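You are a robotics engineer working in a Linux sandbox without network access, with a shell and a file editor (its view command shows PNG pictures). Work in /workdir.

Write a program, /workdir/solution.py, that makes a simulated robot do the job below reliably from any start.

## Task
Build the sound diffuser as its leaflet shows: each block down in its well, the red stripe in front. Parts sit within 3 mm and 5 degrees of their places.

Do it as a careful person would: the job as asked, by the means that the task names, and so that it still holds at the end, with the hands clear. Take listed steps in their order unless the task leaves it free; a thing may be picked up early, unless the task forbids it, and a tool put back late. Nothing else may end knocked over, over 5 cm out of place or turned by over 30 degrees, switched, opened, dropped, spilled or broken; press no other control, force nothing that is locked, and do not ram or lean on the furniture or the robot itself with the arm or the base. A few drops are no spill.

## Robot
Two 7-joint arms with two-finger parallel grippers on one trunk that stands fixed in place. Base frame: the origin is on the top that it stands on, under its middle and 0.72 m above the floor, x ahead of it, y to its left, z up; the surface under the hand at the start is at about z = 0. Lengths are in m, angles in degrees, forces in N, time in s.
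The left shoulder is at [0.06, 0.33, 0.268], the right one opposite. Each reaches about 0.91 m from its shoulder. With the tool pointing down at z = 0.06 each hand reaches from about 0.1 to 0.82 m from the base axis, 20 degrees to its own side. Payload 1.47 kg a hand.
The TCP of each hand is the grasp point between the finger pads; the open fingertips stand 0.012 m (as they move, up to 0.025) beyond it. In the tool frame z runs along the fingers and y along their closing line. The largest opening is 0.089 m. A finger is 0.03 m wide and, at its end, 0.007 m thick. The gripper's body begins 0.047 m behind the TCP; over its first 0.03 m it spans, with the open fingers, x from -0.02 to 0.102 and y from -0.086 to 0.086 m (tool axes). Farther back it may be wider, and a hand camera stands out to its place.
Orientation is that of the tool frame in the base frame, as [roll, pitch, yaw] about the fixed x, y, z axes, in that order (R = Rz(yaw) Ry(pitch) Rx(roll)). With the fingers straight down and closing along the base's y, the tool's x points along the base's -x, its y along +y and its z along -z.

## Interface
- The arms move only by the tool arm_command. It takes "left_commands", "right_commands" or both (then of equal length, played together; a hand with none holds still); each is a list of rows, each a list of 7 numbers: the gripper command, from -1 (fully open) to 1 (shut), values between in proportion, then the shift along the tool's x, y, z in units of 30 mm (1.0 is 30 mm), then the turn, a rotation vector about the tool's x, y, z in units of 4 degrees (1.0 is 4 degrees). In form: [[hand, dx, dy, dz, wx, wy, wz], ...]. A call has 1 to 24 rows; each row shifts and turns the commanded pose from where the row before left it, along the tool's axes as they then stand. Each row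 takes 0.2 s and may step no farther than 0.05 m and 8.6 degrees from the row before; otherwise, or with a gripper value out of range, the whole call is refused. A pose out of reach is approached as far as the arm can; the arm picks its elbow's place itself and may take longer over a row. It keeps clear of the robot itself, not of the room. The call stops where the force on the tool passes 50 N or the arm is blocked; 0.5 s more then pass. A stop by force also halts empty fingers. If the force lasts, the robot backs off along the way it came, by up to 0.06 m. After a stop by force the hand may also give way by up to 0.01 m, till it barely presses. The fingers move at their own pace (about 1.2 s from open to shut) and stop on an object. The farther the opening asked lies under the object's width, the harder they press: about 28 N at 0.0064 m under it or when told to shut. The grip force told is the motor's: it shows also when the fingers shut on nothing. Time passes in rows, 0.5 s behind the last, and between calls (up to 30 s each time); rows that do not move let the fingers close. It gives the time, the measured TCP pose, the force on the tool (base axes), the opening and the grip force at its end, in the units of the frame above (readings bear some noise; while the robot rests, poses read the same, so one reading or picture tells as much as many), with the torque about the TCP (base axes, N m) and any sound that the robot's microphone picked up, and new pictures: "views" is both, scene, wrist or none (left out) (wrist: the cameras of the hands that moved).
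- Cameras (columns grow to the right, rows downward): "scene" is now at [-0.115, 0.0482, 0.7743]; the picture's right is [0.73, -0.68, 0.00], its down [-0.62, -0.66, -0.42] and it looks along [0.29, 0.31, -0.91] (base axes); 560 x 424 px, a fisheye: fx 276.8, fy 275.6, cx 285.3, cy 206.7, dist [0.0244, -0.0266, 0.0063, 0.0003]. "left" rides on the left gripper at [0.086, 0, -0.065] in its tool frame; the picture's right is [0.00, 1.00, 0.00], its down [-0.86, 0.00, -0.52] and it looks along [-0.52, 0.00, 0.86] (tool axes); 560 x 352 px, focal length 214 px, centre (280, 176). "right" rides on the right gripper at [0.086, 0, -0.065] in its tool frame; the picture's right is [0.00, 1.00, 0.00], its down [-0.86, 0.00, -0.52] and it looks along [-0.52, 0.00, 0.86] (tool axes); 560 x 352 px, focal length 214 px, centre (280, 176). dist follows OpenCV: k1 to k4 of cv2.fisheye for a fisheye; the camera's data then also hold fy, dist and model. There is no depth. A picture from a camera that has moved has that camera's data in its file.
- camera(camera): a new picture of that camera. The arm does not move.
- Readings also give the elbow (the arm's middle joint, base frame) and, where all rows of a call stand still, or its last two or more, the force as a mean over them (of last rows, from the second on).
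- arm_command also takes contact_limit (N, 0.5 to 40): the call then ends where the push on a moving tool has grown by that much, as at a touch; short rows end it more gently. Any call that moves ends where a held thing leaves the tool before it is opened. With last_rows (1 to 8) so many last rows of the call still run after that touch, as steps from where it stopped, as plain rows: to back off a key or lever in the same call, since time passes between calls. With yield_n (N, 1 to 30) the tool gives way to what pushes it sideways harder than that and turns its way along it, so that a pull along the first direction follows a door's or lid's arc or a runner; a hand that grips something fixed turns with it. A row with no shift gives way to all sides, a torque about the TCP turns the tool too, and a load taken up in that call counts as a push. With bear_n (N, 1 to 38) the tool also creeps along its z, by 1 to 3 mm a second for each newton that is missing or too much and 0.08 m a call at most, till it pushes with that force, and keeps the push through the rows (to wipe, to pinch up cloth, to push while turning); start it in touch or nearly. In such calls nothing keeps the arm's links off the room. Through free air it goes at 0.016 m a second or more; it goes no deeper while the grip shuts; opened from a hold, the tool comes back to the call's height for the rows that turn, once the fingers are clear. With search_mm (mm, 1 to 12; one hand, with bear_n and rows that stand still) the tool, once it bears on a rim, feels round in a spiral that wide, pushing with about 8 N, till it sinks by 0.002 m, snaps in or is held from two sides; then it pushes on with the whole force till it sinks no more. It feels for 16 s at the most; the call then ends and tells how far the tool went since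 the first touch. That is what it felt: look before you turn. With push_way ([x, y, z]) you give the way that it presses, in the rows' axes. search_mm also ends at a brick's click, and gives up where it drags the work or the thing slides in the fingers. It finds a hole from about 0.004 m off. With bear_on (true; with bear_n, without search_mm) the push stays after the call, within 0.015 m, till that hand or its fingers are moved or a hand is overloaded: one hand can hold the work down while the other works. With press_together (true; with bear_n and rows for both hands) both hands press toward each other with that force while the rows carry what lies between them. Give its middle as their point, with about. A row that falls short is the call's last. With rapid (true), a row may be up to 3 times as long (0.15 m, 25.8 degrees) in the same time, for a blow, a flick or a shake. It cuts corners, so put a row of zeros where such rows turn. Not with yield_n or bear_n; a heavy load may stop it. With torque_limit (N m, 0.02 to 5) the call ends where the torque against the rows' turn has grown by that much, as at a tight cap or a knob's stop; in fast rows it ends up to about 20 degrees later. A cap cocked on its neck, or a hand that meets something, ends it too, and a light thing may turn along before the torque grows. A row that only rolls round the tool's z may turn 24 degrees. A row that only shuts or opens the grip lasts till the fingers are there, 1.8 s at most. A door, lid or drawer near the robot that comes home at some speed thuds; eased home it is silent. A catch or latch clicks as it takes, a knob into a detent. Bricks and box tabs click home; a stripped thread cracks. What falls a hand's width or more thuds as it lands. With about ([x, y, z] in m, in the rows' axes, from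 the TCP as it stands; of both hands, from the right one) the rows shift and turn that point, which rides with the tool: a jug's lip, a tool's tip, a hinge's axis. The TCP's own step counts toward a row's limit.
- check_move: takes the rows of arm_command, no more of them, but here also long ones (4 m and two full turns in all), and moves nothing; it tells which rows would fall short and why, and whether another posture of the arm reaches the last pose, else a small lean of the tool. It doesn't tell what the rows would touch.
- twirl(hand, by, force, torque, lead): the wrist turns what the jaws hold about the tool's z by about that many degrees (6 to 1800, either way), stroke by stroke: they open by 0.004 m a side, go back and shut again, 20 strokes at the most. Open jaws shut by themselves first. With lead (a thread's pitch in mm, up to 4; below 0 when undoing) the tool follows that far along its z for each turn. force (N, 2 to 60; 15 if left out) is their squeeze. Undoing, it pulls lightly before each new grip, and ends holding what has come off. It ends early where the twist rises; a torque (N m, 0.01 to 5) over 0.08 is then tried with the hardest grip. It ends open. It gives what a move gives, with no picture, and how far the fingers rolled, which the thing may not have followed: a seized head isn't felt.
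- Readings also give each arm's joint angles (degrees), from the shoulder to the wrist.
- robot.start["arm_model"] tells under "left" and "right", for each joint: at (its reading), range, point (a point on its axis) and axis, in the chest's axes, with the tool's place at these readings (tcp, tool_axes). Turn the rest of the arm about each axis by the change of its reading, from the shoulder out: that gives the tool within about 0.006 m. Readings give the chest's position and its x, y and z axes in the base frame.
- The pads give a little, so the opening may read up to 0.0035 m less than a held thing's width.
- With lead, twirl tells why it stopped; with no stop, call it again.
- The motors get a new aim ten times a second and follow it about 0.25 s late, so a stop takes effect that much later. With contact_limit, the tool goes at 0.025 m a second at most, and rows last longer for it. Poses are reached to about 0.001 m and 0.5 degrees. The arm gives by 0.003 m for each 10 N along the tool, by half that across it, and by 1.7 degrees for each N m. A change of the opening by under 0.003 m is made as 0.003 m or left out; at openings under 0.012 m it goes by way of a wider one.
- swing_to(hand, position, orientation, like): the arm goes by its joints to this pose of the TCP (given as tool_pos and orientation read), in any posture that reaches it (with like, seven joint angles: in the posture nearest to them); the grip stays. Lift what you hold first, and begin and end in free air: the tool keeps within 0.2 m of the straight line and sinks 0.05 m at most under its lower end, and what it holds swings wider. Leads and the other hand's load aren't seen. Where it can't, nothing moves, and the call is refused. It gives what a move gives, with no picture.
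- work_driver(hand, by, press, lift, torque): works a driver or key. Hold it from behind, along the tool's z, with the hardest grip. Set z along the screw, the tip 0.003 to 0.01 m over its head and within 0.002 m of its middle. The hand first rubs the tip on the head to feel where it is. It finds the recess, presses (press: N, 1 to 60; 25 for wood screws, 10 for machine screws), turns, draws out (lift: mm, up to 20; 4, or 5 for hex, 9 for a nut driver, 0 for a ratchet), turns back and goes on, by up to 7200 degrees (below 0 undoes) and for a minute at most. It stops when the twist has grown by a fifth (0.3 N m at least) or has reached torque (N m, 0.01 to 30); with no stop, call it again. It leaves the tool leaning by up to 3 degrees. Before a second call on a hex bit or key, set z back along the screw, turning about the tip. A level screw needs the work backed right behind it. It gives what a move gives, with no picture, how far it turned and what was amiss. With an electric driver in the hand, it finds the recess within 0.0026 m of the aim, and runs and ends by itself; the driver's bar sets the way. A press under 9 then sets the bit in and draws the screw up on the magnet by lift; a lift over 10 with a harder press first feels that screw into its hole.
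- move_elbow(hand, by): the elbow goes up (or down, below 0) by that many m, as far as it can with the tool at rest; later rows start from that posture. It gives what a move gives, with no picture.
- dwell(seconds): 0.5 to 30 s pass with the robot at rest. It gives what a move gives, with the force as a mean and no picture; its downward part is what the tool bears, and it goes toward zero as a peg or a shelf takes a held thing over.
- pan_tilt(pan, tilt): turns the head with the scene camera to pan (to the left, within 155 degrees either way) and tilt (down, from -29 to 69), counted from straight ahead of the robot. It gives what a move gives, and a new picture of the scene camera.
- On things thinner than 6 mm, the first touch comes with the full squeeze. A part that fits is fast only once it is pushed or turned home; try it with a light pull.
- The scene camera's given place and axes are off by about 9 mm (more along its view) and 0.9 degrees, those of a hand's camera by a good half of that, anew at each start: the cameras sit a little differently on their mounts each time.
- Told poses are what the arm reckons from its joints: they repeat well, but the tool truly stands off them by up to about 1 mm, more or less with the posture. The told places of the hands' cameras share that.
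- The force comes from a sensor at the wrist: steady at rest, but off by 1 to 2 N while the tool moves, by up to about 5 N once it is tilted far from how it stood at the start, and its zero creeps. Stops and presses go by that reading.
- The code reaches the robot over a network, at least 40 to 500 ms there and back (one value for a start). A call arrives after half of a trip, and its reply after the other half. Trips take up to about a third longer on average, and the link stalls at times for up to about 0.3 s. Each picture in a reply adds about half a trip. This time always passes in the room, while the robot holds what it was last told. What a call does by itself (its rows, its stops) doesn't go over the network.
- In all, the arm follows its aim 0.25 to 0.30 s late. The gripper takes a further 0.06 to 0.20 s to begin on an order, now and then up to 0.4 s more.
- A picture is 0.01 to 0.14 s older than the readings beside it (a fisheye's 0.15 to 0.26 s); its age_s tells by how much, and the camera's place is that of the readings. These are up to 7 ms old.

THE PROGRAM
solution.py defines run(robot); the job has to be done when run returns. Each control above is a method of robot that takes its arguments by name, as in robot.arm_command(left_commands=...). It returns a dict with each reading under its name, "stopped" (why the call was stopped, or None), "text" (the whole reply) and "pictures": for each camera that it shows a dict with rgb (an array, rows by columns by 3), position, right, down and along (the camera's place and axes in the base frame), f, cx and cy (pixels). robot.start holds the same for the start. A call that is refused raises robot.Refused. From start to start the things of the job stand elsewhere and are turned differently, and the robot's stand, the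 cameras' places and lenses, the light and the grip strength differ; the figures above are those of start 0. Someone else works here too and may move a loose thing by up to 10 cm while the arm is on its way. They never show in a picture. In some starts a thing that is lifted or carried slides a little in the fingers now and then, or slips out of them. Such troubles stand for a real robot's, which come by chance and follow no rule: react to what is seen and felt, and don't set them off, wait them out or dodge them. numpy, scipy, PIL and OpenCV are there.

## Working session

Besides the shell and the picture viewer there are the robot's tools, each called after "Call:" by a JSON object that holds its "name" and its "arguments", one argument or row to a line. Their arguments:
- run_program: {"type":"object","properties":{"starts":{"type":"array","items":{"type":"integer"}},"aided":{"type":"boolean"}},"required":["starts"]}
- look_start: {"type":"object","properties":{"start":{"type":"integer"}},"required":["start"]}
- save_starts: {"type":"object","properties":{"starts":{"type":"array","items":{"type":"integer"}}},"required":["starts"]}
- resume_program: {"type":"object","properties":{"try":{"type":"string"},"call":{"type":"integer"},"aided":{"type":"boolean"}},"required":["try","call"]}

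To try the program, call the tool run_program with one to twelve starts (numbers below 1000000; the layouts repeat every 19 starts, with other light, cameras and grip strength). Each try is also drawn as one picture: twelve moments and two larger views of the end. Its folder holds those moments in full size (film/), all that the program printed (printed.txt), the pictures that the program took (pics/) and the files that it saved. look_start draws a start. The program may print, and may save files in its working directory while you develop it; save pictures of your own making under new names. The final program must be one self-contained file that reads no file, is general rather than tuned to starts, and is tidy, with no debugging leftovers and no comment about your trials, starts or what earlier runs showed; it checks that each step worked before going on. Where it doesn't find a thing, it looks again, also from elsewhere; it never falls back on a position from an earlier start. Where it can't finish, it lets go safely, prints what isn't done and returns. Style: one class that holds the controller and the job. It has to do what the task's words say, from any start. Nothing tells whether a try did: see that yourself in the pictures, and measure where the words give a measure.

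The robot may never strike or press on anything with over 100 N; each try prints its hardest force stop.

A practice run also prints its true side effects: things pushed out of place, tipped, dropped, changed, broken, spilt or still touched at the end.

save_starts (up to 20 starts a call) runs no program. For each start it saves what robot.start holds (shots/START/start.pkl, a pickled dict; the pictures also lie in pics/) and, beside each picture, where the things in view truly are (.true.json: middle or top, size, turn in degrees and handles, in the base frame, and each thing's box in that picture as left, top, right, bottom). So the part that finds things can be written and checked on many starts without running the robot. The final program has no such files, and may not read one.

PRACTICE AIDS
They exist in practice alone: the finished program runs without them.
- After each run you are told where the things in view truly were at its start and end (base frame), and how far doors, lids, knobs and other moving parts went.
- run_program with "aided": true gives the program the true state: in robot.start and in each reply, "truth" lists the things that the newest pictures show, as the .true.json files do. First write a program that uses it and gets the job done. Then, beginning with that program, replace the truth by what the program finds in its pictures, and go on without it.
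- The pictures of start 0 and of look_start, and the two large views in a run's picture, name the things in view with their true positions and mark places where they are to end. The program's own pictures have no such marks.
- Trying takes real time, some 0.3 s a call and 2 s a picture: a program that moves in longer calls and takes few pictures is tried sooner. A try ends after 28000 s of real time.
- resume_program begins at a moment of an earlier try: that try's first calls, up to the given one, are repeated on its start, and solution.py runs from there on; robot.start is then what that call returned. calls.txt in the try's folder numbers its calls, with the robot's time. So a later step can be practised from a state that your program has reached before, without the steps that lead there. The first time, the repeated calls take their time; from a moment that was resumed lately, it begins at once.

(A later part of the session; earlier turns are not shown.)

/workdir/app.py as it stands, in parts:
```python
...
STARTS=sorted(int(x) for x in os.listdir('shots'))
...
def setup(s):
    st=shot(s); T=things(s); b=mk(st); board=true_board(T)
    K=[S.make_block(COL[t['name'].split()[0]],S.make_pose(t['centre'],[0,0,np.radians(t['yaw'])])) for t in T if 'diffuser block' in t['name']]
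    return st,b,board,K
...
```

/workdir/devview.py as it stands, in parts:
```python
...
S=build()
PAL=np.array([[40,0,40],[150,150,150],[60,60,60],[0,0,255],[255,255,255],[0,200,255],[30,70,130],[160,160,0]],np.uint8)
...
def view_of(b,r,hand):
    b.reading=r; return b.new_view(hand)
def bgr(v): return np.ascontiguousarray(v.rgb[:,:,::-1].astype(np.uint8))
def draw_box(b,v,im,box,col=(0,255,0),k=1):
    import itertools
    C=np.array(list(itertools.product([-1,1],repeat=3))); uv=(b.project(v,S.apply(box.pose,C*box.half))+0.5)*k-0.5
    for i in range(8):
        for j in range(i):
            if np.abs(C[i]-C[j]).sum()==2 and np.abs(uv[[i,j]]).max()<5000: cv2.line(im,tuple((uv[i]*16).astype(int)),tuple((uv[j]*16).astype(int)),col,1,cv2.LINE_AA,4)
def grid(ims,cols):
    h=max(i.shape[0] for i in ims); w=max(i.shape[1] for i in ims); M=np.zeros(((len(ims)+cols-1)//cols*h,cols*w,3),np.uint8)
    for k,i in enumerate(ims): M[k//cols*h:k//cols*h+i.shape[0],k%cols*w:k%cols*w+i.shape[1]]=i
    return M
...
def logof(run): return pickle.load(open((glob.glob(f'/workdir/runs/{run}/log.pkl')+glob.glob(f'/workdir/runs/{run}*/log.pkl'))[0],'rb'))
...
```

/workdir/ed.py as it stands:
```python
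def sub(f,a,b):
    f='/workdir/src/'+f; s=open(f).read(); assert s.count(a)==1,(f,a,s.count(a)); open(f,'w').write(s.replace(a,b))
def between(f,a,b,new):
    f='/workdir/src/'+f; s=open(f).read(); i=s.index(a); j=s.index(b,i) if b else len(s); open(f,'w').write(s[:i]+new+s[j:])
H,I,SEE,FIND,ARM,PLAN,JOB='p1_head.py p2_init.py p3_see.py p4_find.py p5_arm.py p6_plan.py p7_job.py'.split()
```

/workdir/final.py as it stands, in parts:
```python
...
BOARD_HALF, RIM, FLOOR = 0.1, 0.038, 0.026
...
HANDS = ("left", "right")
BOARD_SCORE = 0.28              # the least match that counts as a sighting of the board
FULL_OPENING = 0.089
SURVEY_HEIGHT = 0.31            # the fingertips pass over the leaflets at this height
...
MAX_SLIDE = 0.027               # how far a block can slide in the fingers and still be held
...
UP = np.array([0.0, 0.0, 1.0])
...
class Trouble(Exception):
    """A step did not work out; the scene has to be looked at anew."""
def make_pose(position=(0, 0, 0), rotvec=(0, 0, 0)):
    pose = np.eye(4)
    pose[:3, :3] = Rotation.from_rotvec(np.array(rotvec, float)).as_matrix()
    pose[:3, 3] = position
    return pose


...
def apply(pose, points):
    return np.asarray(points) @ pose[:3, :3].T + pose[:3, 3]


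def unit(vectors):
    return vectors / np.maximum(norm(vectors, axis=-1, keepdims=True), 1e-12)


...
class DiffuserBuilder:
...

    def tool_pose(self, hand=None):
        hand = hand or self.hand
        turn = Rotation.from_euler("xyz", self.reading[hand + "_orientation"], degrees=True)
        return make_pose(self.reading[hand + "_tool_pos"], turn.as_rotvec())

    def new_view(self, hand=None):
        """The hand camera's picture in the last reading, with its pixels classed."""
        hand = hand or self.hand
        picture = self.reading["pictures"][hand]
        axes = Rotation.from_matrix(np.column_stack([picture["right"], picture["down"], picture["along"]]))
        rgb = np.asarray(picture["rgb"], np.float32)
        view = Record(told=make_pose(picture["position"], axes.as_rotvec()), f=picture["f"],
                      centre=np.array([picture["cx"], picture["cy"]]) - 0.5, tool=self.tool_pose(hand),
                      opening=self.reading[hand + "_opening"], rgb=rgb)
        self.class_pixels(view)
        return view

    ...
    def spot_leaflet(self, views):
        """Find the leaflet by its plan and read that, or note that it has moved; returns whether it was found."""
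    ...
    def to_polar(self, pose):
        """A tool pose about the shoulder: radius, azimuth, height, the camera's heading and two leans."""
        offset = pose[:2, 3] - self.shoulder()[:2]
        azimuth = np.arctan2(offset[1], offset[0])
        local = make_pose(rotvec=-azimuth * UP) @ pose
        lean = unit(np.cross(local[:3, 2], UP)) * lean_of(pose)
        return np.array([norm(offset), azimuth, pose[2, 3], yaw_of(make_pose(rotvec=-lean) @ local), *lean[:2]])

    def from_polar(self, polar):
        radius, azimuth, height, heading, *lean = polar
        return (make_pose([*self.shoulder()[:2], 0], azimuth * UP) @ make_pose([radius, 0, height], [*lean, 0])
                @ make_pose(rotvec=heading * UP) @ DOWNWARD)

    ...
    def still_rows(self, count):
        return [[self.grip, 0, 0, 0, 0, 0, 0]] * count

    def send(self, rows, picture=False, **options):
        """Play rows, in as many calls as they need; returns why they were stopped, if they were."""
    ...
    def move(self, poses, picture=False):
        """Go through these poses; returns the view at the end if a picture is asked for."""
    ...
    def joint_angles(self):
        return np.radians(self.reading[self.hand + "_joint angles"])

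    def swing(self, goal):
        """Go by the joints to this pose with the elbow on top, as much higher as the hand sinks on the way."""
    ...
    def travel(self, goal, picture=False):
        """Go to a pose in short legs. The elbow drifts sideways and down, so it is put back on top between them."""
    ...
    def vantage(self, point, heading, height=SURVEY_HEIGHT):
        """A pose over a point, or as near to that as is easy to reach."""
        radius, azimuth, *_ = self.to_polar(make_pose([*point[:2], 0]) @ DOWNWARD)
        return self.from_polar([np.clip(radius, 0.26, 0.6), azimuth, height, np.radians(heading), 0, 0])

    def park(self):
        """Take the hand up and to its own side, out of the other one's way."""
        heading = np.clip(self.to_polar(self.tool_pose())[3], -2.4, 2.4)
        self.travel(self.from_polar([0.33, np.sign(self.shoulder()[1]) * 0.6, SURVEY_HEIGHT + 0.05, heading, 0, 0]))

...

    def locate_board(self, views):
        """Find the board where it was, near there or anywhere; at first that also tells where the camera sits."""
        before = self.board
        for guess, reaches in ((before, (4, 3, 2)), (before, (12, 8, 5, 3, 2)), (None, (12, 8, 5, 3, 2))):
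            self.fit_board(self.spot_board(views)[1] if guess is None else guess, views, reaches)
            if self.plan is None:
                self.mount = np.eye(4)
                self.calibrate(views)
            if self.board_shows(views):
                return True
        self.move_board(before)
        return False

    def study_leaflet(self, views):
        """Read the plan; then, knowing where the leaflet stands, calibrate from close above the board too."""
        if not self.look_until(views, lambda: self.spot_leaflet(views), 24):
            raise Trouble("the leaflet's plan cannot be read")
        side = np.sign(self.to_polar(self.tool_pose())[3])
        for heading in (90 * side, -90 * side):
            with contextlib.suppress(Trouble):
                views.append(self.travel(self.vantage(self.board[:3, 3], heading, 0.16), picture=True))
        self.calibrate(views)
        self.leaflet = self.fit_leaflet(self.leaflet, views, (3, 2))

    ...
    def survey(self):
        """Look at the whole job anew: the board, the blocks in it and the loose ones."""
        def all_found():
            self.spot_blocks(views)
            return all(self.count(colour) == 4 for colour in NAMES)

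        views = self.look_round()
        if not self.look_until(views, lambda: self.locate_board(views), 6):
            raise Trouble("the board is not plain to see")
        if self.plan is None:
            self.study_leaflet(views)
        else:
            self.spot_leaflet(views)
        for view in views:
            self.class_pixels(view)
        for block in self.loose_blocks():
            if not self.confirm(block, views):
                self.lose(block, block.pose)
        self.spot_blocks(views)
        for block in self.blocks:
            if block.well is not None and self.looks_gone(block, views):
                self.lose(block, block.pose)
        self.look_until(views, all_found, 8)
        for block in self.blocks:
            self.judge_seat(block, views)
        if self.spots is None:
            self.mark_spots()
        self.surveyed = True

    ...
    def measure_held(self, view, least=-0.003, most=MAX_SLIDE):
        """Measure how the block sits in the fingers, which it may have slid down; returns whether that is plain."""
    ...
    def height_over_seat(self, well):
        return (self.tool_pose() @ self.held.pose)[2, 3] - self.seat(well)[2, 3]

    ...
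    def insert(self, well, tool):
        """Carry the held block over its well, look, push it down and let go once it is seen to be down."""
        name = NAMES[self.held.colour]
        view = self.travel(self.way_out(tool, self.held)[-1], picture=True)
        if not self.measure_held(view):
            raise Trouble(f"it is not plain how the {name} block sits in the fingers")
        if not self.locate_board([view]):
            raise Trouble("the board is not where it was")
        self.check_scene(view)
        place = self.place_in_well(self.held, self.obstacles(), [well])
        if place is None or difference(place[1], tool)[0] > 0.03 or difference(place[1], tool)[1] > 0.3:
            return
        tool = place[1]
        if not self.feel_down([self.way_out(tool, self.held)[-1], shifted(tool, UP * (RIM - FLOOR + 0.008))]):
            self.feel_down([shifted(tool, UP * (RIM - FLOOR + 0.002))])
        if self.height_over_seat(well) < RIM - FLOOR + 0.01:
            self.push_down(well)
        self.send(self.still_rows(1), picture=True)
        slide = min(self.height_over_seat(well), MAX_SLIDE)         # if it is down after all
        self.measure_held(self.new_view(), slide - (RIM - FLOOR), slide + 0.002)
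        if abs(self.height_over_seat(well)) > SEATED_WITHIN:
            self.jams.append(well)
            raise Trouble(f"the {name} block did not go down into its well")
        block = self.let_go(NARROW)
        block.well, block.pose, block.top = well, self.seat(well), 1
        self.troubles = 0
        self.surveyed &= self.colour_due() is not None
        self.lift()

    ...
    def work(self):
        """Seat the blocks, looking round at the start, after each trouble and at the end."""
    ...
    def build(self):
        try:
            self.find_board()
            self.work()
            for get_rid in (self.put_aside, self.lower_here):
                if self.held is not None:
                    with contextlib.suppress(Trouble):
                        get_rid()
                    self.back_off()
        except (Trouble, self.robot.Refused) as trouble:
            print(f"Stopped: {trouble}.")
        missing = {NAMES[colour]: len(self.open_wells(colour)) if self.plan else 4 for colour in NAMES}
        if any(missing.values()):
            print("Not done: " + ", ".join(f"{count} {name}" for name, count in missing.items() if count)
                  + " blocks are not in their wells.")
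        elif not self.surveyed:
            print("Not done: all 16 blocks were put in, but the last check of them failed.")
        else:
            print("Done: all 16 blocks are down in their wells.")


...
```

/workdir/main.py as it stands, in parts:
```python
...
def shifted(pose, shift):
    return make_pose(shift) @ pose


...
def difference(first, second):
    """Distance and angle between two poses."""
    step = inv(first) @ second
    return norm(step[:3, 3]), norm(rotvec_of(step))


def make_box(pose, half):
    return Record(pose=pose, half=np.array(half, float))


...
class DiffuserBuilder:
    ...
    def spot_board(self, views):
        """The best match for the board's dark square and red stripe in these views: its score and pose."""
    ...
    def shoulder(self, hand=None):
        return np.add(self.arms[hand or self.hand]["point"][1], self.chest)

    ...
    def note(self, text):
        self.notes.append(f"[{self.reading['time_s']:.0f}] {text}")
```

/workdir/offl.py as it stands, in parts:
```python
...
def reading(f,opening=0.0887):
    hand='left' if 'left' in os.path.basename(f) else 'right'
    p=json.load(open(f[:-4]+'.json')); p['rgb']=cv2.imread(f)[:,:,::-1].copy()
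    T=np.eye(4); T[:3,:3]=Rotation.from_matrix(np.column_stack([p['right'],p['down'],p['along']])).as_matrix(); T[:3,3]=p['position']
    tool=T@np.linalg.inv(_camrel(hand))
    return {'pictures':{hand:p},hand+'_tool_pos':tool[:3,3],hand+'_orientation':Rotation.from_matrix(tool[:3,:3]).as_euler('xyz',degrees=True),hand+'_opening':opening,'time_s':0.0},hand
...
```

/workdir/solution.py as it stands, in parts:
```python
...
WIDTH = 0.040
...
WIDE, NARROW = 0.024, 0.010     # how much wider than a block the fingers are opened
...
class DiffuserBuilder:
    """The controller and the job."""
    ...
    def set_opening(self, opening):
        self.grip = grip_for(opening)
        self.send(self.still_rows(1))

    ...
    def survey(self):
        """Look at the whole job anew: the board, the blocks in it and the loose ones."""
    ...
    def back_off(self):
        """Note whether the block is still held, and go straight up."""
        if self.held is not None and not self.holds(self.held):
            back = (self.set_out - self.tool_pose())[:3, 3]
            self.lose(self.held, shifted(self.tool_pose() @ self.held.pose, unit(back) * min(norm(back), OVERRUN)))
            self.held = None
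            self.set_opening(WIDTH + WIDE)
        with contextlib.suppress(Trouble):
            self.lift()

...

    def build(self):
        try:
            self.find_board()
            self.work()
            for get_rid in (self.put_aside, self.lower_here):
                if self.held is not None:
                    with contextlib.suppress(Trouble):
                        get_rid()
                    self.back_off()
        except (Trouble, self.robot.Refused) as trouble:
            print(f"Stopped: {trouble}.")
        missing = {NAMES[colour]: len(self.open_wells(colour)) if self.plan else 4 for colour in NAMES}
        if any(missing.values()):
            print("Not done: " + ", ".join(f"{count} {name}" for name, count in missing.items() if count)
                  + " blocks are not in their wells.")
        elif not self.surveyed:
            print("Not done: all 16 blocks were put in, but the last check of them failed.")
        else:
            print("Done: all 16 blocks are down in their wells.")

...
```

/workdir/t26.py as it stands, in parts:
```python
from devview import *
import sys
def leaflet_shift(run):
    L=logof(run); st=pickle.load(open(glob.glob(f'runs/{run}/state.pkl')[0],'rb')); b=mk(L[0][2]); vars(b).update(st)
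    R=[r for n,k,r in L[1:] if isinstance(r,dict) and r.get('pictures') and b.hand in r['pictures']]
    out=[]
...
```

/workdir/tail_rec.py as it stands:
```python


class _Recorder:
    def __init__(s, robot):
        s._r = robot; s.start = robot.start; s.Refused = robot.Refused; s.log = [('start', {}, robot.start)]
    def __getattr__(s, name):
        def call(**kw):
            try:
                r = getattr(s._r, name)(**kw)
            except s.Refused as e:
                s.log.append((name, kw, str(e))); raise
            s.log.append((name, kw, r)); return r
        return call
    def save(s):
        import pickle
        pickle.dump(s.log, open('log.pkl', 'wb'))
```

```bash
cd /workdir; ls runs | tail -12; ls runs/030_start2026; cat runs/030_start2026/notes.txt | head -40; head -40 runs/030_start2026/calls.txt; tail -22 src/p1_head.py; head -12 src/p2_init.py
```

```text
023_start1009
029_start1002
029_start1004
029_start1006
029_start1007
030_start1004
030_start2018
030_start2026
030_start2039
030_start2044
030_start2062
030_start2084
calls.txt
film
film.png
log.pkl
notes.txt
pics
printed.txt
solution.py
state.pkl
[17] swing [-62 -31  20 122  10  88  80] [-34 -28   0 122   0  87  91] 2.4 s None
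[27] swing [ -2 -11   2 109   0  82 -92] [ -2 -11   2 109   0  82 -92] 1.2 s None
[69] swing [-19   8  22  95  -3  78  23] [ 2  7  0 94  0 78 21] 1.5 s None
[84] swing [ -28    0  -23  104    0   77 -108] [ -28    0  -23  104    0   77 -108] 3.4 s None
[100] swing [-17 -30  21 129  10  79  23] [  9 -28   0 130   0  78  33] 1.6 s None
[108] swing [ 43  21  26  79  -9  82 -51] [ 62  19   2  79   0  82 -56] 1.5 s None
[189] swing [ 74  28 -27  69  13  86 124] [ 56  26   0  69   0  85 130] 1.6 s None
[190] LEAFLET [ 0.501 -0.501]
[201] swing [ 48  31  27  90 -15  63   6] [69 28  2 90  0 62 -3] 1.6 s None
[206] survey  views 18 count 16
[244] approach white at [ 0.2766 -0.2514  0.015 ] moved 3.2 lean 7 heading 76
[244] take [ 0.     0.     1.     0.     0.011 -0.122] 0.024 cost -0.58
[260] held [-0.4  1.4  1. ] [-0.   0.5  0. ] share 0.98 fits 10
[260] board [ 2.2 -3. ] [  0.92  66.     0.92 122.  ]
[268] push (0, 1) 0 False high -0.7 off [-1.  -0.7] F [-1.5, -1.3, 2.5] 
[270] push (0, 1) 1 False high -0.7 off [-1.  -0.8] F [-2.1, 0.9, 7.9] 
[272] held [-0.4  1.4  1.2] [-0.   0.3  0. ] share 1.00 fits 5
[280] approach white at [ 0.2091 -0.2775  0.015 ] moved 2.5 lean 0 heading -12
[280] take [-0.     0.     1.     0.     0.014  0.   ] 0.024 cost -0.82
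[280] not in reach
[287] approach white at [ 0.209  -0.2782  0.015 ] moved 0.7 lean 0 heading -101
[287] take [0.    0.    1.    0.    0.014 0.   ] 0.01 cost -0.47
[287] not in reach
[294] approach white at [ 0.2096 -0.2758  0.015 ] moved 2.5 lean 0 heading 79
[294] take [0.    0.    1.    0.    0.014 0.   ] 0.01 cost -0.47
[294] not in reach
[299] TROUBLE the arm fell short of its goal
[323] TROUBLE the arm fell short of its goal
[327] TROUBLE the arm fell short of its goal
[331] TROUBLE the arm fell short of its goal
[334] TROUBLE the arm fell short of its goal
[337] TROUBLE the arm fell short of its goal
[340] TROUBLE the arm fell short of its goal
[344] TROUBLE the arm fell short of its goal
[347] TROUBLE the arm fell short of its goal
[350] TROUBLE the arm fell short of its goal
[353] TROUBLE the arm fell short of its goal
[356] TROUBLE the arm fell short of its goal
[360] TROUBLE the arm fell short of its goal
1 3.8 s arm_command
2 6.0 s arm_command
3 8.9 s arm_command
4 9.9 s arm_command
5 12.8 s arm_command
6 14.8 s arm_command
7 17.2 s swing_to
8 18.2 s arm_command
9 20.3 s arm_command
10 22.8 s arm_command
11 24.7 s arm_command
12 25.8 s arm_command
13 27.0 s swing_to
14 29.0 s arm_command
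15 31.1 s arm_command
16 34.1 s arm_command
17 36.2 s arm_command
18 37.8 s arm_command
19 40.9 s arm_command
20 42.8 s arm_command
21 45.8 s arm_command
22 47.9 s arm_command
23 49.3 s arm_command
24 51.6 s arm_command
25 53.5 s arm_command
26 55.8 s arm_command
27 58.0 s arm_command
28 59.7 s arm_command
29 63.3 s arm_command
30 65.4 s arm_command
31 67.5 s arm_command
32 69.0 s swing_to
33 70.5 s arm_command
34 74.2 s arm_command
35 76.3 s arm_command
36 78.4 s arm_command
37 80.8 s arm_command
38 84.2 s swing_to
39 86.3 s arm_command
40 88.3 s arm_command
         (warm > 0.4) & (sunny < 0.35 * warm),
         (warm > 0.17) & (light < 0.15) & (sunny > 0.25 * warm),
         (shine > 1) | ((warm + sunny + 0.07 * shine > 0.09) & (light > -1.0)),
         light < -0.45],
        [TEAL, YELLOW, RED, BROWN, WHITE, DARK], TABLE).astype(np.uint8)


def robust_step(rows, errors, scale, offset, freedom):
    """One Gauss-Newton step for pixel errors, with outliers damped and the total offset held near 0."""
    step = np.zeros(len(freedom))
    for _ in range(3):
        weights = 1 / (1 + ((errors - rows @ step) / scale) ** 2) / scale ** 2 / POINTS_PER_EDGE
        step = np.linalg.solve((rows.T * weights) @ rows + np.diag(freedom ** -2.0),
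                               (rows.T * weights) @ errors - offset / freedom ** 2)
    return step


def nudged(pose, step):
    """The pose shifted by step[:3] and turned about its own origin by step[3:], in base axes."""
    moved = make_pose(pose[:3, 3] + step[:3], step[3:])
    moved[:3, :3] = moved[:3, :3] @ pose[:3, :3]
    return moved


class DiffuserBuilder:
    """The controller and the job."""

    def __init__(self, robot):
        self.robot = robot
        self.reading = robot.start
        self.arms = robot.start["arm_model"]
        self.chest = np.array(robot.start["chest position"])
        self.hand = None
        self.grip = -1.0
```

```bash
cd /workdir; cat > t41.py <<'E'
from app import *
for s in STARTS:
    st,b,board,K=setup(s)
    V=[view_of(b,st,h) for h in S.HANDS]
    R=[b.spot_board([v]) for v in V]
    sc,p=max(R,key=lambda r:r[0])
    d,a=S.difference(p,board)
    near=lambda p: min(S.HANDS,key=lambda h:np.linalg.norm(b.shoulder(h)-p[:3,3]))
    dd=[round(np.linalg.norm((b.shoulder(h)-board[:3,3])[:2]),2) for h in S.HANDS]
    print(s,s%19,[f"{r[0]:.2f}/{S.difference(r[1],board)[0]:.3f}" for r in R],f"{sc:.2f} err {d:.3f} {np.degrees(a):.0f}",near(p),near(board),board[:2,3].round(2),dd,'<<<<' if (d>0.03 or sc<0.28) else '')
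E
python3 t41.py > tmp/t41.txt; grep '<<<<' tmp/t41.txt; grep -E '^(2026|2007|2045|12) ' tmp/t41.txt; awk '{print $5}' tmp/t41.txt | sort -n | head -20 | tr '\n' ' '
```

```text
6 6 ['0.15/0.186', '0.50/0.037'] 0.50 err 0.037 8 right right [ 0.37 -0.44] [np.float64(0.83), np.float64(0.33)] <<<<
12 12 ['0.15/0.118', '0.37/0.038'] 0.37 err 0.038 3 right right [ 0.33 -0.42] [np.float64(0.8), np.float64(0.28)] <<<<
16 16 ['0.51/0.037', '0.45/0.026'] 0.51 err 0.037 5 right right [ 0.36 -0.43] [np.float64(0.82), np.float64(0.31)] <<<<
1000 12 ['0.12/1.120', '0.48/0.031'] 0.48 err 0.031 3 right right [ 0.33 -0.42] [np.float64(0.8), np.float64(0.28)] <<<<
2007 12 ['0.14/0.800', '0.64/0.030'] 0.64 err 0.030 3 right right [ 0.33 -0.42] [np.float64(0.8), np.float64(0.28)] <<<<
2026 12 ['0.13/0.116', '0.27/0.025'] 0.27 err 0.025 3 right right [ 0.33 -0.42] [np.float64(0.8), np.float64(0.28)] <<<<
2030 16 ['0.37/0.027', '0.64/0.030'] 0.64 err 0.030 1 right right [ 0.36 -0.43] [np.float64(0.82), np.float64(0.31)] <<<<
2059 7 ['0.11/0.623', '0.49/0.052'] 0.49 err 0.052 1 right right [ 0.33 -0.36] [np.float64(0.74), np.float64(0.27)] <<<<
2064 12 ['0.11/0.734', '0.48/0.034'] 0.48 err 0.034 3 right right [ 0.33 -0.42] [np.float64(0.8), np.float64(0.28)] <<<<
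2068 16 ['0.10/0.448', '0.38/0.033'] 0.38 err 0.033 1 right right [ 0.36 -0.43] [np.float64(0.82), np.float64(0.31)] <<<<
2077 6 ['0.21/0.136', '0.30/0.036'] 0.30 err 0.036 8 right right [ 0.37 -0.44] [np.float64(0.83), np.float64(0.33)] <<<<
2083 12 ['0.11/0.171', '0.51/0.031'] 0.51 err 0.031 3 right right [ 0.33 -0.42] [np.float64(0.8), np.float64(0.28)] <<<<
12 12 ['0.15/0.118', '0.37/0.038'] 0.37 err 0.038 3 right right [ 0.33 -0.42] [np.float64(0.8), np.float64(0.28)] <<<<
2007 12 ['0.14/0.800', '0.64/0.030'] 0.64 err 0.030 3 right right [ 0.33 -0.42] [np.float64(0.8), np.float64(0.28)] <<<<
2026 12 ['0.13/0.116', '0.27/0.025'] 0.27 err 0.025 3 right right [ 0.33 -0.42] [np.float64(0.8), np.float64(0.28)] <<<<
2045 12 ['0.16/0.122', '0.50/0.027'] 0.50 err 0.027 3 right right [ 0.33 -0.42] [np.float64(0.8), np.float64(0.28)] 
0.27 0.29 0.30 0.30 0.36 0.37 0.38 0.38 0.40 0.42 0.48 0.48 0.48 0.49 0.50 0.50 0.51 0.51 0.52 0.54 
```

```bash
cd /workdir; cat > t42.py <<'E'
from app import *
L=logof('030_start2026')
st,b,board,K=setup(2026)
ims=[]
for h in S.HANDS:
    v=view_of(b,st,h); ims+= [np.clip(bgr(v)*1.8,0,255).astype(np.uint8),PAL[v.classes]]
n=0
for i,(name,k,r) in enumerate(L[1:25],1):
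    if isinstance(r,dict):
        print(i,name,[x for x in k if 'commands' in x],np.round(r['left_tool_pos'],2),np.round(r['right_tool_pos'],2),list(r.get('pictures',{})))
        if r.get('pictures') and n<2:
            h=list(r['pictures'])[0]; v=view_of(b,r,h); sc,p=b.spot_board([v]); print('  ',sc,p[:2,3]); n+=1
            im=np.clip(bgr(v)*1.8,0,255).astype(np.uint8); draw_box(b,v,im,S.make_box(S.shifted(p,S.UP*.019),[.1,.1,.019])); ims+=[im,PAL[v.classes]]
cv2.imwrite('tmp.png',grid(ims,2))
E
python3 t42.py
```

```text
1 arm_command ['left_commands'] [0.51 0.2  0.35] [ 0.07 -0.73  0.26] []
2 arm_command ['left_commands'] [0.45 0.39 0.36] [ 0.07 -0.73  0.26] []
3 arm_command ['left_commands'] [0.33 0.52 0.36] [ 0.07 -0.73  0.26] []
4 arm_command ['left_commands'] [0.33 0.52 0.36] [ 0.07 -0.73  0.26] []
5 arm_command ['right_commands'] [0.33 0.52 0.36] [ 0.2  -0.67  0.32] []
6 arm_command ['right_commands'] [0.33 0.52 0.36] [ 0.33 -0.52  0.36] []
7 swing_to [] [0.33 0.52 0.36] [ 0.33 -0.52  0.36] []
8 arm_command ['right_commands'] [0.33 0.52 0.36] [ 0.33 -0.52  0.36] []
9 arm_command ['left_commands'] [0.42 0.43 0.36] [ 0.33 -0.52  0.36] []
10 arm_command ['left_commands'] [0.48 0.33 0.35] [ 0.33 -0.52  0.36] ['left']
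   0.43032204279975295 [0.38 0.49]
11 arm_command ['right_commands'] [0.48 0.33 0.35] [ 0.33 -0.52  0.36] []
12 arm_command ['left_commands'] [0.48 0.33 0.35] [ 0.33 -0.52  0.36] []
13 swing_to [] [0.48 0.33 0.35] [ 0.33 -0.52  0.36] []
14 arm_command ['left_commands'] [0.42 0.44 0.32] [ 0.33 -0.52  0.36] []
15 arm_command ['left_commands'] [0.38 0.49 0.31] [ 0.33 -0.52  0.36] ['left']
   0.39581337710499004 [0.37  0.475]
16 arm_command ['left_commands'] [0.45 0.4  0.31] [ 0.33 -0.52  0.36] []
17 arm_command ['left_commands'] [0.49 0.29 0.31] [ 0.33 -0.52  0.36] []
18 arm_command ['left_commands'] [0.49 0.27 0.31] [ 0.33 -0.52  0.36] ['left']
19 arm_command ['left_commands'] [0.42 0.44 0.31] [ 0.33 -0.52  0.36] []
20 arm_command ['left_commands'] [0.38 0.49 0.31] [ 0.33 -0.52  0.36] ['left']
21 arm_command ['left_commands'] [0.38 0.49 0.31] [ 0.33 -0.52  0.36] []
22 arm_command ['left_commands'] [0.38 0.49 0.31] [ 0.33 -0.52  0.36] []
23 arm_command ['left_commands'] [0.38 0.49 0.31] [ 0.33 -0.52  0.36] ['left']
24 arm_command ['left_commands'] [0.31 0.66 0.31] [ 0.33 -0.52  0.36] []
```

View /workdir/tmp.png

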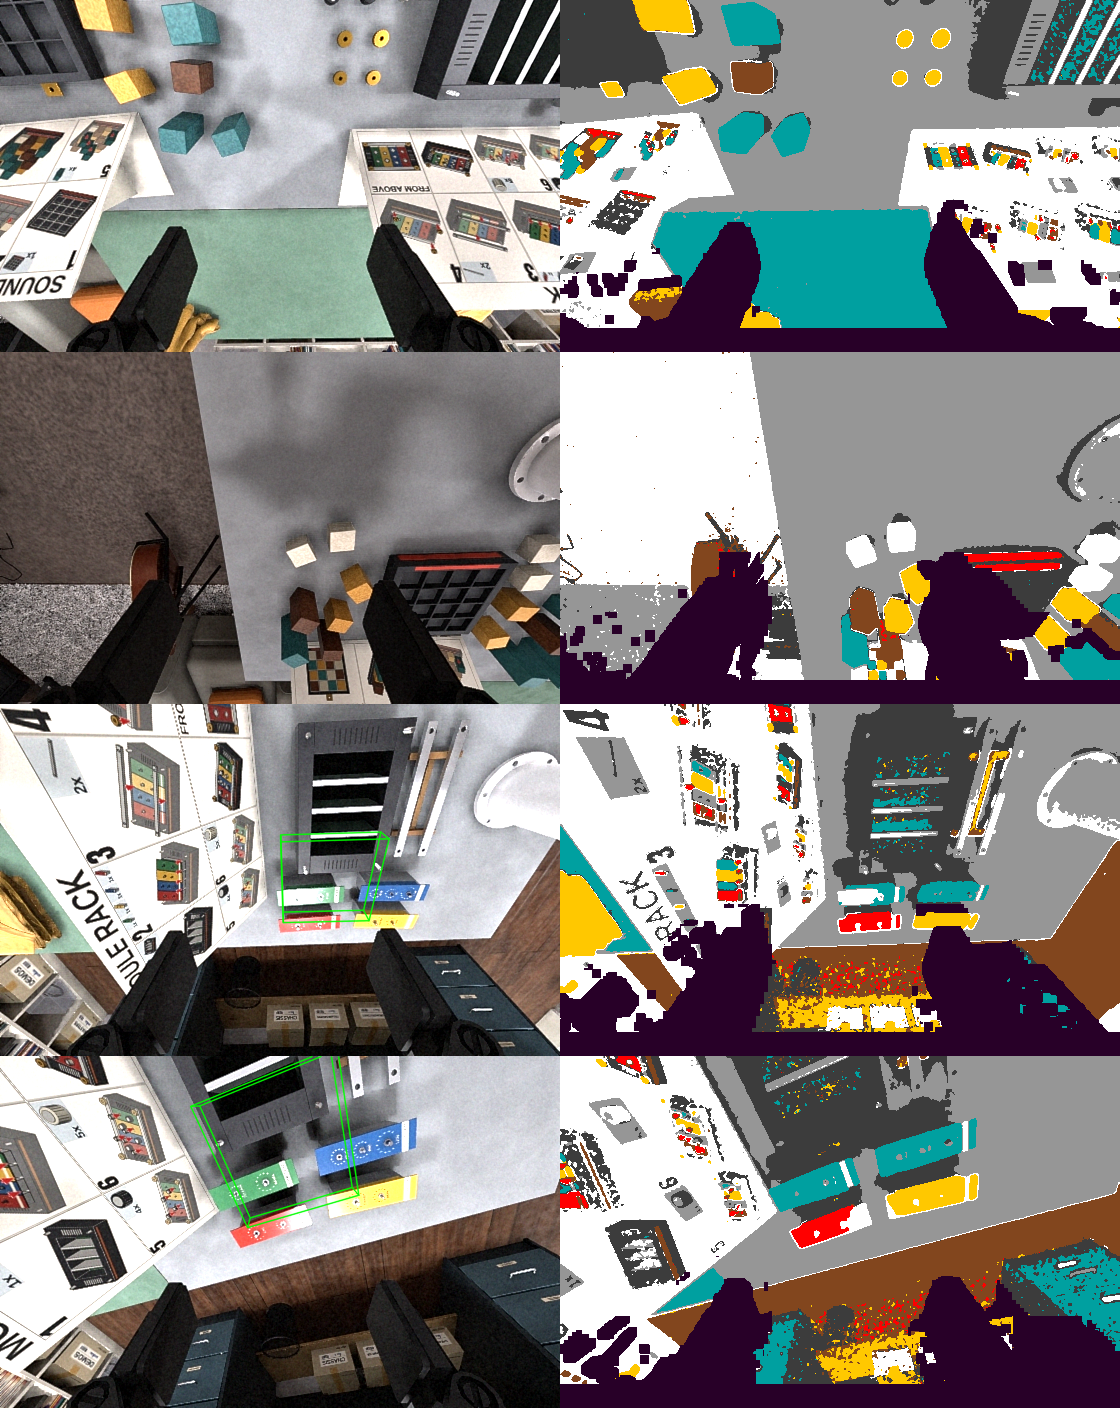

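```bash
cd /workdir; cp -r src tmp/src_030; cat > e9.py <<'E'
from ed import *
sub(H,'BOARD_SCORE = 0.28              # the least match that counts as a sighting of the board','BOARD_SCORE = 0.2               # the least match with the board that is worth a closer look')
sub(SEE,'''    def tool_pose(self, hand=None):
        hand = hand or self.hand
        turn = Rotation.from_euler("xyz", self.reading[hand + "_orientation"], degrees=True)
        return make_pose(self.reading[hand + "_tool_pos"], turn.as_rotvec())

    def new_view(self, hand=None):
        """The hand camera's picture in the last reading, with its pixels classed."""
        hand = hand or self.hand
        picture = self.reading["pictures"][hand]
''','''    def tool_pose(self):
        turn = Rotation.from_euler("xyz", self.reading[self.hand + "_orientation"], degrees=True)
        return make_pose(self.reading[self.hand + "_tool_pos"], turn.as_rotvec())

    def new_view(self):
        """The hand camera's picture in the last reading, with its pixels classed."""
        picture = self.reading["pictures"][self.hand]
''')
sub(SEE,'''tool=self.tool_pose(hand),
                      opening=self.reading[hand + "_opening"], rgb=rgb)''','''tool=self.tool_pose(),
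                      opening=self.reading[self.hand + "_opening"], rgb=rgb)''')
between(JOB,'    def park(self):','    def locate_board(self','''    def look_here(self):
        self.send(self.still_rows(1), picture=True)
        return self.new_view()

    def look_from(self, poses):
        """Views from those of these poses that the arm gets to."""
        views = []
        for pose in poses:
            with contextlib.suppress(Trouble):
                views.append(self.travel(pose, picture=True))
        return views

    def park(self):
        """Take the hand up and to its own side, out of the other one's way."""
        heading = np.clip(self.to_polar(self.tool_pose())[3], -2.4, 2.4)
        self.travel(self.from_polar([0.33, np.sign(self.shoulder()[1]) * 0.6, SURVEY_HEIGHT + 0.05, heading, 0, 0]))

    def use_hand(self, hand):
        """Park the other hand and take this one up, with its elbow on top."""
        self.hand = next(other for other in HANDS if other != hand)
        self.park()
        self.hand = hand
        here = self.tool_pose()
        self.move([shifted(here, UP * max(0.0, SURVEY_HEIGHT - here[2, 3]))])
        polar = self.to_polar(self.tool_pose())
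        if abs(polar[3]) > 2.4:             # the last joint tells which way round the hand is turned
            polar[3] = -2.4 * np.sign(self.joint_angles()[6] * self.arms[self.hand]["axis"][0][2])
        with contextlib.suppress(self.robot.Refused):
            self.swing(self.from_polar(polar))

    def nearer_hand(self):
        return min(HANDS, key=lambda hand: norm(self.shoulder(hand) - self.board[:3, 3]))

    def board_sightings(self):
        """Scores and poses of what may be the board: as seen from where the hands stand, then from further places."""
        sightings = []
        for self.hand in HANDS:
            sightings.append(self.spot_board([self.look_here()]))
        yield from sorted(sightings, key=lambda sighting: -sighting[0])
        for azimuth, hand in itertools.product((0.0, -0.7, 0.7), HANDS):
            self.use_hand(hand)
            poses = [self.from_polar([0.42, azimuth, SURVEY_HEIGHT + 0.04, heading, 0, 0]) for heading in (-1.6, 1.6)]
            yield from [self.spot_board([view]) for view in self.look_from(poses)]

    def find_board(self):
        """Look round each sighting with the nearer hand till one proves to be the board; returns those views."""
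        self.board = None
        for score, sighting in self.board_sightings():
            self.note(f"sighting {score:.2f} {sighting[:2, 3].round(3)}")  # DEV
            if score > BOARD_SCORE:
                self.board = sighting
                self.use_hand(self.nearer_hand())
                views = self.look_round()
                if self.look_until(views, lambda: self.locate_board(views), 3) and self.hand == self.nearer_hand():
                    return views
                self.board, self.mount = None, np.eye(4)
        raise Trouble("the board is nowhere to be seen")

    def look_round(self):
        """Views all round from above the board, and from above the places on both sides of it."""
        middle = self.board[:3, 3]
        sideways = unit(np.cross(UP, middle - self.shoulder()))
        side = 1 if self.to_polar(self.tool_pose())[3] > 0 else -1
        stations = [(middle, 135), (middle + side * 0.25 * sideways, 70), (middle, 45),
                    (middle, -45), (middle - side * 0.25 * sideways, -70), (middle, -135)]
        views = self.look_from([self.vantage(point, side * heading) for point, heading in stations])
        if len(views) < 3:
            raise Trouble("the hand cannot get round the board")
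        return views

    def look_until(self, views, found, count):
        """Add views from ever other places round the board till found() holds; returns whether it does."""
        for _ in range(count):
            if found():
                return True
            self.stations += 1
            bearing, spread, heading = (self.stations * np.array([0.382, 0.755, 0.570])) % 1
            point = apply(self.board @ make_pose(rotvec=2 * np.pi * bearing * UP), [0.1 + 0.22 * spread, 0, 0])
            views += self.look_from([self.vantage(point, 300 * heading - 150)])
        return found()

''')
sub(JOB,'''        for heading in (90 * side, -90 * side):
            with contextlib.suppress(Trouble):
                views.append(self.travel(self.vantage(self.board[:3, 3], heading, 0.16), picture=True))
''','''        views += self.look_from([self.vantage(self.board[:3, 3], side * heading, 0.16) for heading in (90, -90)])
''')
sub(JOB,'''        views = self.look_round()
        if not self.look_until(views, lambda: self.locate_board(views), 6):
            raise Trouble("the board is not plain to see")
        if self.plan is None:
            self.study_leaflet(views)
        else:
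            self.spot_leaflet(views)
''','''        if self.plan is None:
            views = self.find_board()
            self.study_leaflet(views)
        else:
            views = self.look_round()
            if not self.look_until(views, lambda: self.locate_board(views), 6):
                raise Trouble("the board is not plain to see")
            self.spot_leaflet(views)
''')
sub(JOB,'''        self.send(self.still_rows(1), picture=True)
        slide = min(self.height_over_seat(well), MAX_SLIDE)         # if it is down after all
        self.measure_held(self.new_view(), slide - (RIM - FLOOR), slide + 0.002)
''','''        view = self.look_here()
        slide = min(self.height_over_seat(well), MAX_SLIDE)         # if it is down after all
        self.measure_held(view, slide - (RIM - FLOOR), slide + 0.002)
''')
sub(JOB,'''            self.find_board()
            self.work()
''','''            self.work()
''')
E
python3 e9.py; sed -i 's/b.reading=r; return b.new_view(hand)/b.reading=r; b.hand=hand; return b.new_view()/' devview.py; grep -n "new_view(\|tool_pose([a-z]" src/*.py offl.py; cat mk.sh mkfinal.sh tail_dev.py; tail -8 final.py
```

```text
src/p3_see.py:3:    def tool_pose(self):
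src/p3_see.py:7:    def new_view(self):
src/p5_arm.py:163:                return self.new_view() if picture else None
src/p7_job.py:11:        return self.new_view()
cd /workdir; python3 -c "import devview" && cat main.py tail_rec.py tail_dev.py > solution.py
cd /workdir; (cat src/p[1-7]*.py | grep -v '# DEV$'; printf '\n\ndef run(robot):\n    DiffuserBuilder(robot).build()\n') > final.py; python3 -m py_compile final.py; awk 'length>120{print FILENAME":"FNR": "length}' final.py; python3 -m pyflakes final.py 2>&1 | head


def run(robot):
    import time
    rec = _Recorder(robot); b = DiffuserBuilder(rec); t = time.process_time()
    try:
        b.build()
    finally:
        rec.save(); open('notes.txt', 'w').write('\n'.join(b.notes) + '\n')
        import pickle
        pickle.dump({k: v for k, v in vars(b).items() if k not in ('robot', 'reading')}, open('state.pkl', 'wb'))
        print('cpu %.0f' % (time.process_time() - t))
        elif not self.surveyed:
            print("Not done: all 16 blocks were put in, but the last check of them failed.")
        else:
            print("Done: all 16 blocks are down in their wells.")


def run(robot):
    DiffuserBuilder(robot).build()
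```

```bash
cd /workdir; cat > e9.py <<'E'
from ed import *
between(JOB,'    def build(self):','        missing = {','''    def build(self):
        self.work()
        for get_rid in (self.put_aside, self.lower_here):
            if self.held is not None:
                with contextlib.suppress(Trouble, self.robot.Refused):
                    get_rid()
                self.back_off()
''')
sub(JOB,'''            self.set_opening(WIDTH + WIDE)
        with contextlib.suppress(Trouble):
''','''            self.set_opening(WIDTH + WIDE)
        with contextlib.suppress(Trouble, self.robot.Refused):
''')
E
python3 e9.py; bash mk.sh; cat >> solution.py <<'E'


def _first_survey_only(self):
    sightings = DiffuserBuilder.board_sightings
    DiffuserBuilder.board_sightings = lambda s: itertools.islice(sightings(s), 2, None)
    self.survey()
    print(self.hand, self.board[:2, 3].round(4), len(self.blocks), self.reading["time_s"])
    print("\n".join(self.notes))
DiffuserBuilder.build = _first_survey_only
E
```

```text
(no output)
```

Call:
{"name": "run_program", "arguments": {
  "starts": [2026,2040]
}}

```text
start 2026: the program ran to its end; ended at 157 s after 74 calls; force stops 0; side effects: none; picture: runs/031_start2026/film.png
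truly, at the start (base frame, m): diffuser board middle [0.337, -0.422, 0.019], turned -87.0 degrees; white diffuser block middle [0.208, -0.277, 0.015], turned -86.0 degrees; white diffuser block middle [0.184, -0.626, 0.015], turned -83.0 degrees; white diffuser block middle [0.276, -0.254, 0.015], turned 96.0 degrees; white diffuser block middle [0.214, -0.69, 0.015], turned -63.0 degrees; yellow diffuser block middle [0.336, -0.264, 0.026], turned -96.0 degrees; yellow diffuser block middle [0.281, -0.582, 0.026], turned 38.0 degrees; yellow diffuser block middle [0.431, -0.263, 0.026], turned 105.0 degrees; yellow diffuser block middle [0.373, -0.606, 0.026], turned -107.0 degrees; brown diffuser block middle [0.416, -0.153, 0.037], turned -97.0 degrees; brown diffuser block middle [0.441, -0.617, 0.037], turned -90.0 degrees; brown diffuser block middle [0.233, -0.133, 0.037], turned -127.0 degrees; brown diffuser block middle [0.342, -0.68, 0.037], turned -25.0 degrees; teal diffuser block middle [0.503, -0.186, 0.048], turned -99.0 degrees; teal diffuser block middle [0.354, -0.134, 0.048], turned -86.0 degrees; teal diffuser block middle [0.417, -0.696, 0.048], turned -141.0 degrees
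truly, at the end (base frame, m): diffuser board middle [0.337, -0.422, 0.019], turned -87.0 degrees; white diffuser block middle [0.208, -0.277, 0.015], turned -86.0 degrees; white diffuser block middle [0.184, -0.626, 0.015], turned -83.0 degrees; white diffuser block middle [0.276, -0.254, 0.015], turned 96.0 degrees; white diffuser block middle [0.214, -0.69, 0.015], turned -63.0 degrees; yellow diffuser block middle [0.336, -0.264, 0.026], turned -96.0 degrees; yellow diffuser block middle [0.281, -0.582, 0.026], turned 38.0 degrees; yellow diffuser block middle [0.431, -0.263, 0.026], turned 105.0 degrees; yellow diffuser block middle [0.373, -0.606, 0.026], turned -107.0 degrees; brown diffuser block middle [0.416, -0.153, 0.037], turned -97.0 degrees; brown diffuser block middle [0.441, -0.617, 0.037], turned -90.0 degrees; brown diffuser block middle [0.233, -0.133, 0.037], turned -127.0 degrees; teal diffuser block middle [0.503, -0.186, 0.048], turned -99.0 degrees; teal diffuser block middle [0.354, -0.134, 0.048], turned -86.0 degrees; teal diffuser block middle [0.417, -0.696, 0.048], turned -141.0 degrees; teal diffuser block middle [0.507, -0.101, 0.048], turned -73.0 degrees
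right [ 0.3261 -0.4212] 16 157.2
[11] swing [-63 -31  20 122  10  88  80] [-35 -29   0 122   0  86  91] 2.5 s None
[14] swing [  26   12   17   84   -4   85 -137] [  39   11    2   84    0   85 -137] 1.4 s None
[28] sighting 0.46 [0.385 0.49 ]
[33] swing [  0 -11   0 109   0  82  92] [  0 -11   0 109   0  82  92] 1.2 s None
[43] swing [-26 -10 -30 113  -5  76  79] [-57  -9  -1 113   0  76  75] 1.7 s None
[99] sighting 0.45 [ 0.335 -0.355]
[102] swing [-41 -48  21 139  16  87  44] [ -8 -44   0 140   0  84  63] 3.6 s None
[107] swing [-34 -28   0 122   0  86  91] [-34 -28   0 122   0  86  91] 1.1 s None
[139] swing [  31  -41  -22  136  -14   84 -110] [   1  -37    0  136    0   81 -125] 1.7 s None
[141] LEAFLET [ 0.498 -0.492]
[155] swing [-46 -38  27 158  20  57  35] [-19 -34   0 159   0  55  51] 1.6 s None
[157] survey  views 8 count 16
cpu 30

start 2040: the program ran to its end; ended at 140 s after 73 calls; force stops 0; side effects: none; picture: runs/031_start2040/film.png
truly, at the start (base frame, m): diffuser board middle [0.342, -0.362, 0.019], turned -89.0 degrees; white diffuser block middle [0.189, -0.281, 0.015], turned -71.0 degrees; white diffuser block middle [0.139, -0.486, 0.015], turned -94.0 degrees; white diffuser block middle [0.219, -0.197, 0.015], turned -100.0 degrees; white diffuser block middle [0.215, -0.638, 0.015], turned -175.0 degrees; yellow diffuser block middle [0.352, -0.223, 0.026], turned -96.0 degrees; yellow diffuser block middle [0.224, -0.511, 0.026], turned -118.0 degrees; yellow diffuser block middle [0.416, -0.222, 0.026], turned -86.0 degrees; yellow diffuser block middle [0.334, -0.531, 0.026], turned -113.0 degrees; brown diffuser block middle [0.341, -0.167, 0.037], turned -7.0 degrees; brown diffuser block middle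 [0.424, -0.528, 0.037], turned -57.0 degrees; brown diffuser block middle [0.207, -0.108, 0.037], turned -119.0 degrees; brown diffuser block middle [0.346, -0.636, 0.037], turned -89.0 degrees; teal diffuser block middle [0.48, -0.161, 0.048], turned -106.0 degrees; teal diffuser block middle [0.335, -0.091, 0.048], turned -147.0 degrees; teal diffuser block middle [0.427, -0.632, 0.048], turned -81.0 degrees
truly, at the end (base frame, m): diffuser board middle [0.342, -0.362, 0.019], turned -89.0 degrees; white diffuser block middle [0.189, -0.281, 0.015], turned -71.0 degrees; white diffuser block middle [0.139, -0.486, 0.015], turned -94.0 degrees; white diffuser block middle [0.219, -0.197, 0.015], turned -100.0 degrees; yellow diffuser block middle [0.352, -0.223, 0.026], turned -96.0 degrees; yellow diffuser block middle [0.224, -0.511, 0.026], turned -118.0 degrees; yellow diffuser block middle [0.416, -0.222, 0.026], turned -86.0 degrees; yellow diffuser block middle [0.334, -0.531, 0.026], turned -113.0 degrees; brown diffuser block middle [0.341, -0.167, 0.037], turned -7.0 degrees; brown diffuser block middle [0.424, -0.528, 0.037], turned -57.0 degrees; brown diffuser block middle [0.207, -0.108, 0.037], turned -119.0 degrees; teal diffuser block middle [0.48, -0.161, 0.048], turned -106.0 degrees; teal diffuser block middle [0.335, -0.091, 0.048], turned -147.0 degrees; teal diffuser block middle [0.511, -0.084, 0.048], turned 114.0 degrees; diffuser leaflet middle [0.614, -0.426, 0.133], turned -93.0 degrees; blue equalizer module middle [0.26, 0.55, 0.037], turned -92.0 degrees
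right [ 0.3301 -0.3624] 16 139.3
[9] swing [  46    8    5   86   -1   86 -128] [  46    8    5   86   -1   86 -128] 1.0 s None
[14] swing [ 23 -12 -20 109  -4  82 -88] [  0 -11   0 109   0  82 -92] 1.4 s None
[24] sighting 0.39 [0.385 0.535]
[29] swing [-14 -12  12 109   3  82  89] [ -1 -11   0 109   0  82  91] 1.2 s None
[36] swing [-25 -12 -21 116  -4  76 109] [-48 -12   0 116   0  76 105] 1.4 s None
[90] sighting 0.47 [ 0.325 -0.37 ]
[96] swing [-54 -30  15 122   7  87  84] [-35 -28   0 122   0  86  91] 1.4 s None
[124] swing [  31  -44  -23  137  -16   85 -108] [   0  -39   -2  137   -1   82 -125] 1.6 s None
[126] LEAFLET [ 0.519 -0.424]
[135] swing [-30 -39  23 160  17  58 -10] [ -6 -36   0 160   0  56   4] 1.4 s None
[139] survey  views 8 count 16
cpu 31
```

```bash
cd /workdir; bash mk.sh; cat summ.py
```

```text
from devview import *
import sys,re
from t26 import leaflet_shift
for run in sys.argv[1:]:
  for d in sorted(glob.glob(f'runs/{run}*')):
    name=d.split('/')[1]
    if not glob.glob(d+'/log.pkl'): continue
    L=pickle.load(open(d+'/log.pkl','rb')); st=pickle.load(open(d+'/state.pkl','rb')); b=mk(L[0][2]); vars(b).update(st)
    N=open(d+'/notes.txt').read().split('\n')
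    R=[r for n,k,r in L[1:] if isinstance(r,dict) and b.hand+'_joint angles' in r]
    J=np.array([r[b.hand+'_joint angles'] for r in R]); g=b.arm_gaps(np.radians(J))
    sw=[n for n in N if 'swing' in n]
    print(name,'t',R[-1]['time_s'],'swings',len(sw),'max twist',np.abs(J[2:,2]).max(),'min gap %.4f at t=%.0f'%(g.min(),R[g.argmin()]['time_s']),J[g.argmin()].round(0),leaflet_shift(name+'/'[:0]),'setdowns',sum('set down' in n for n in N),'retries',sum(bool(re.search(r'push \(., .\) [2-9]',n)) for n in N))
    for n in [n for n in N if re.search('TROUBLE|SCENE|NO SWING|reach|spot|survey [a-z]',n)]+[n for n in N if 'LEAFLET' in n][1:]: print('    ',n[:170])
```

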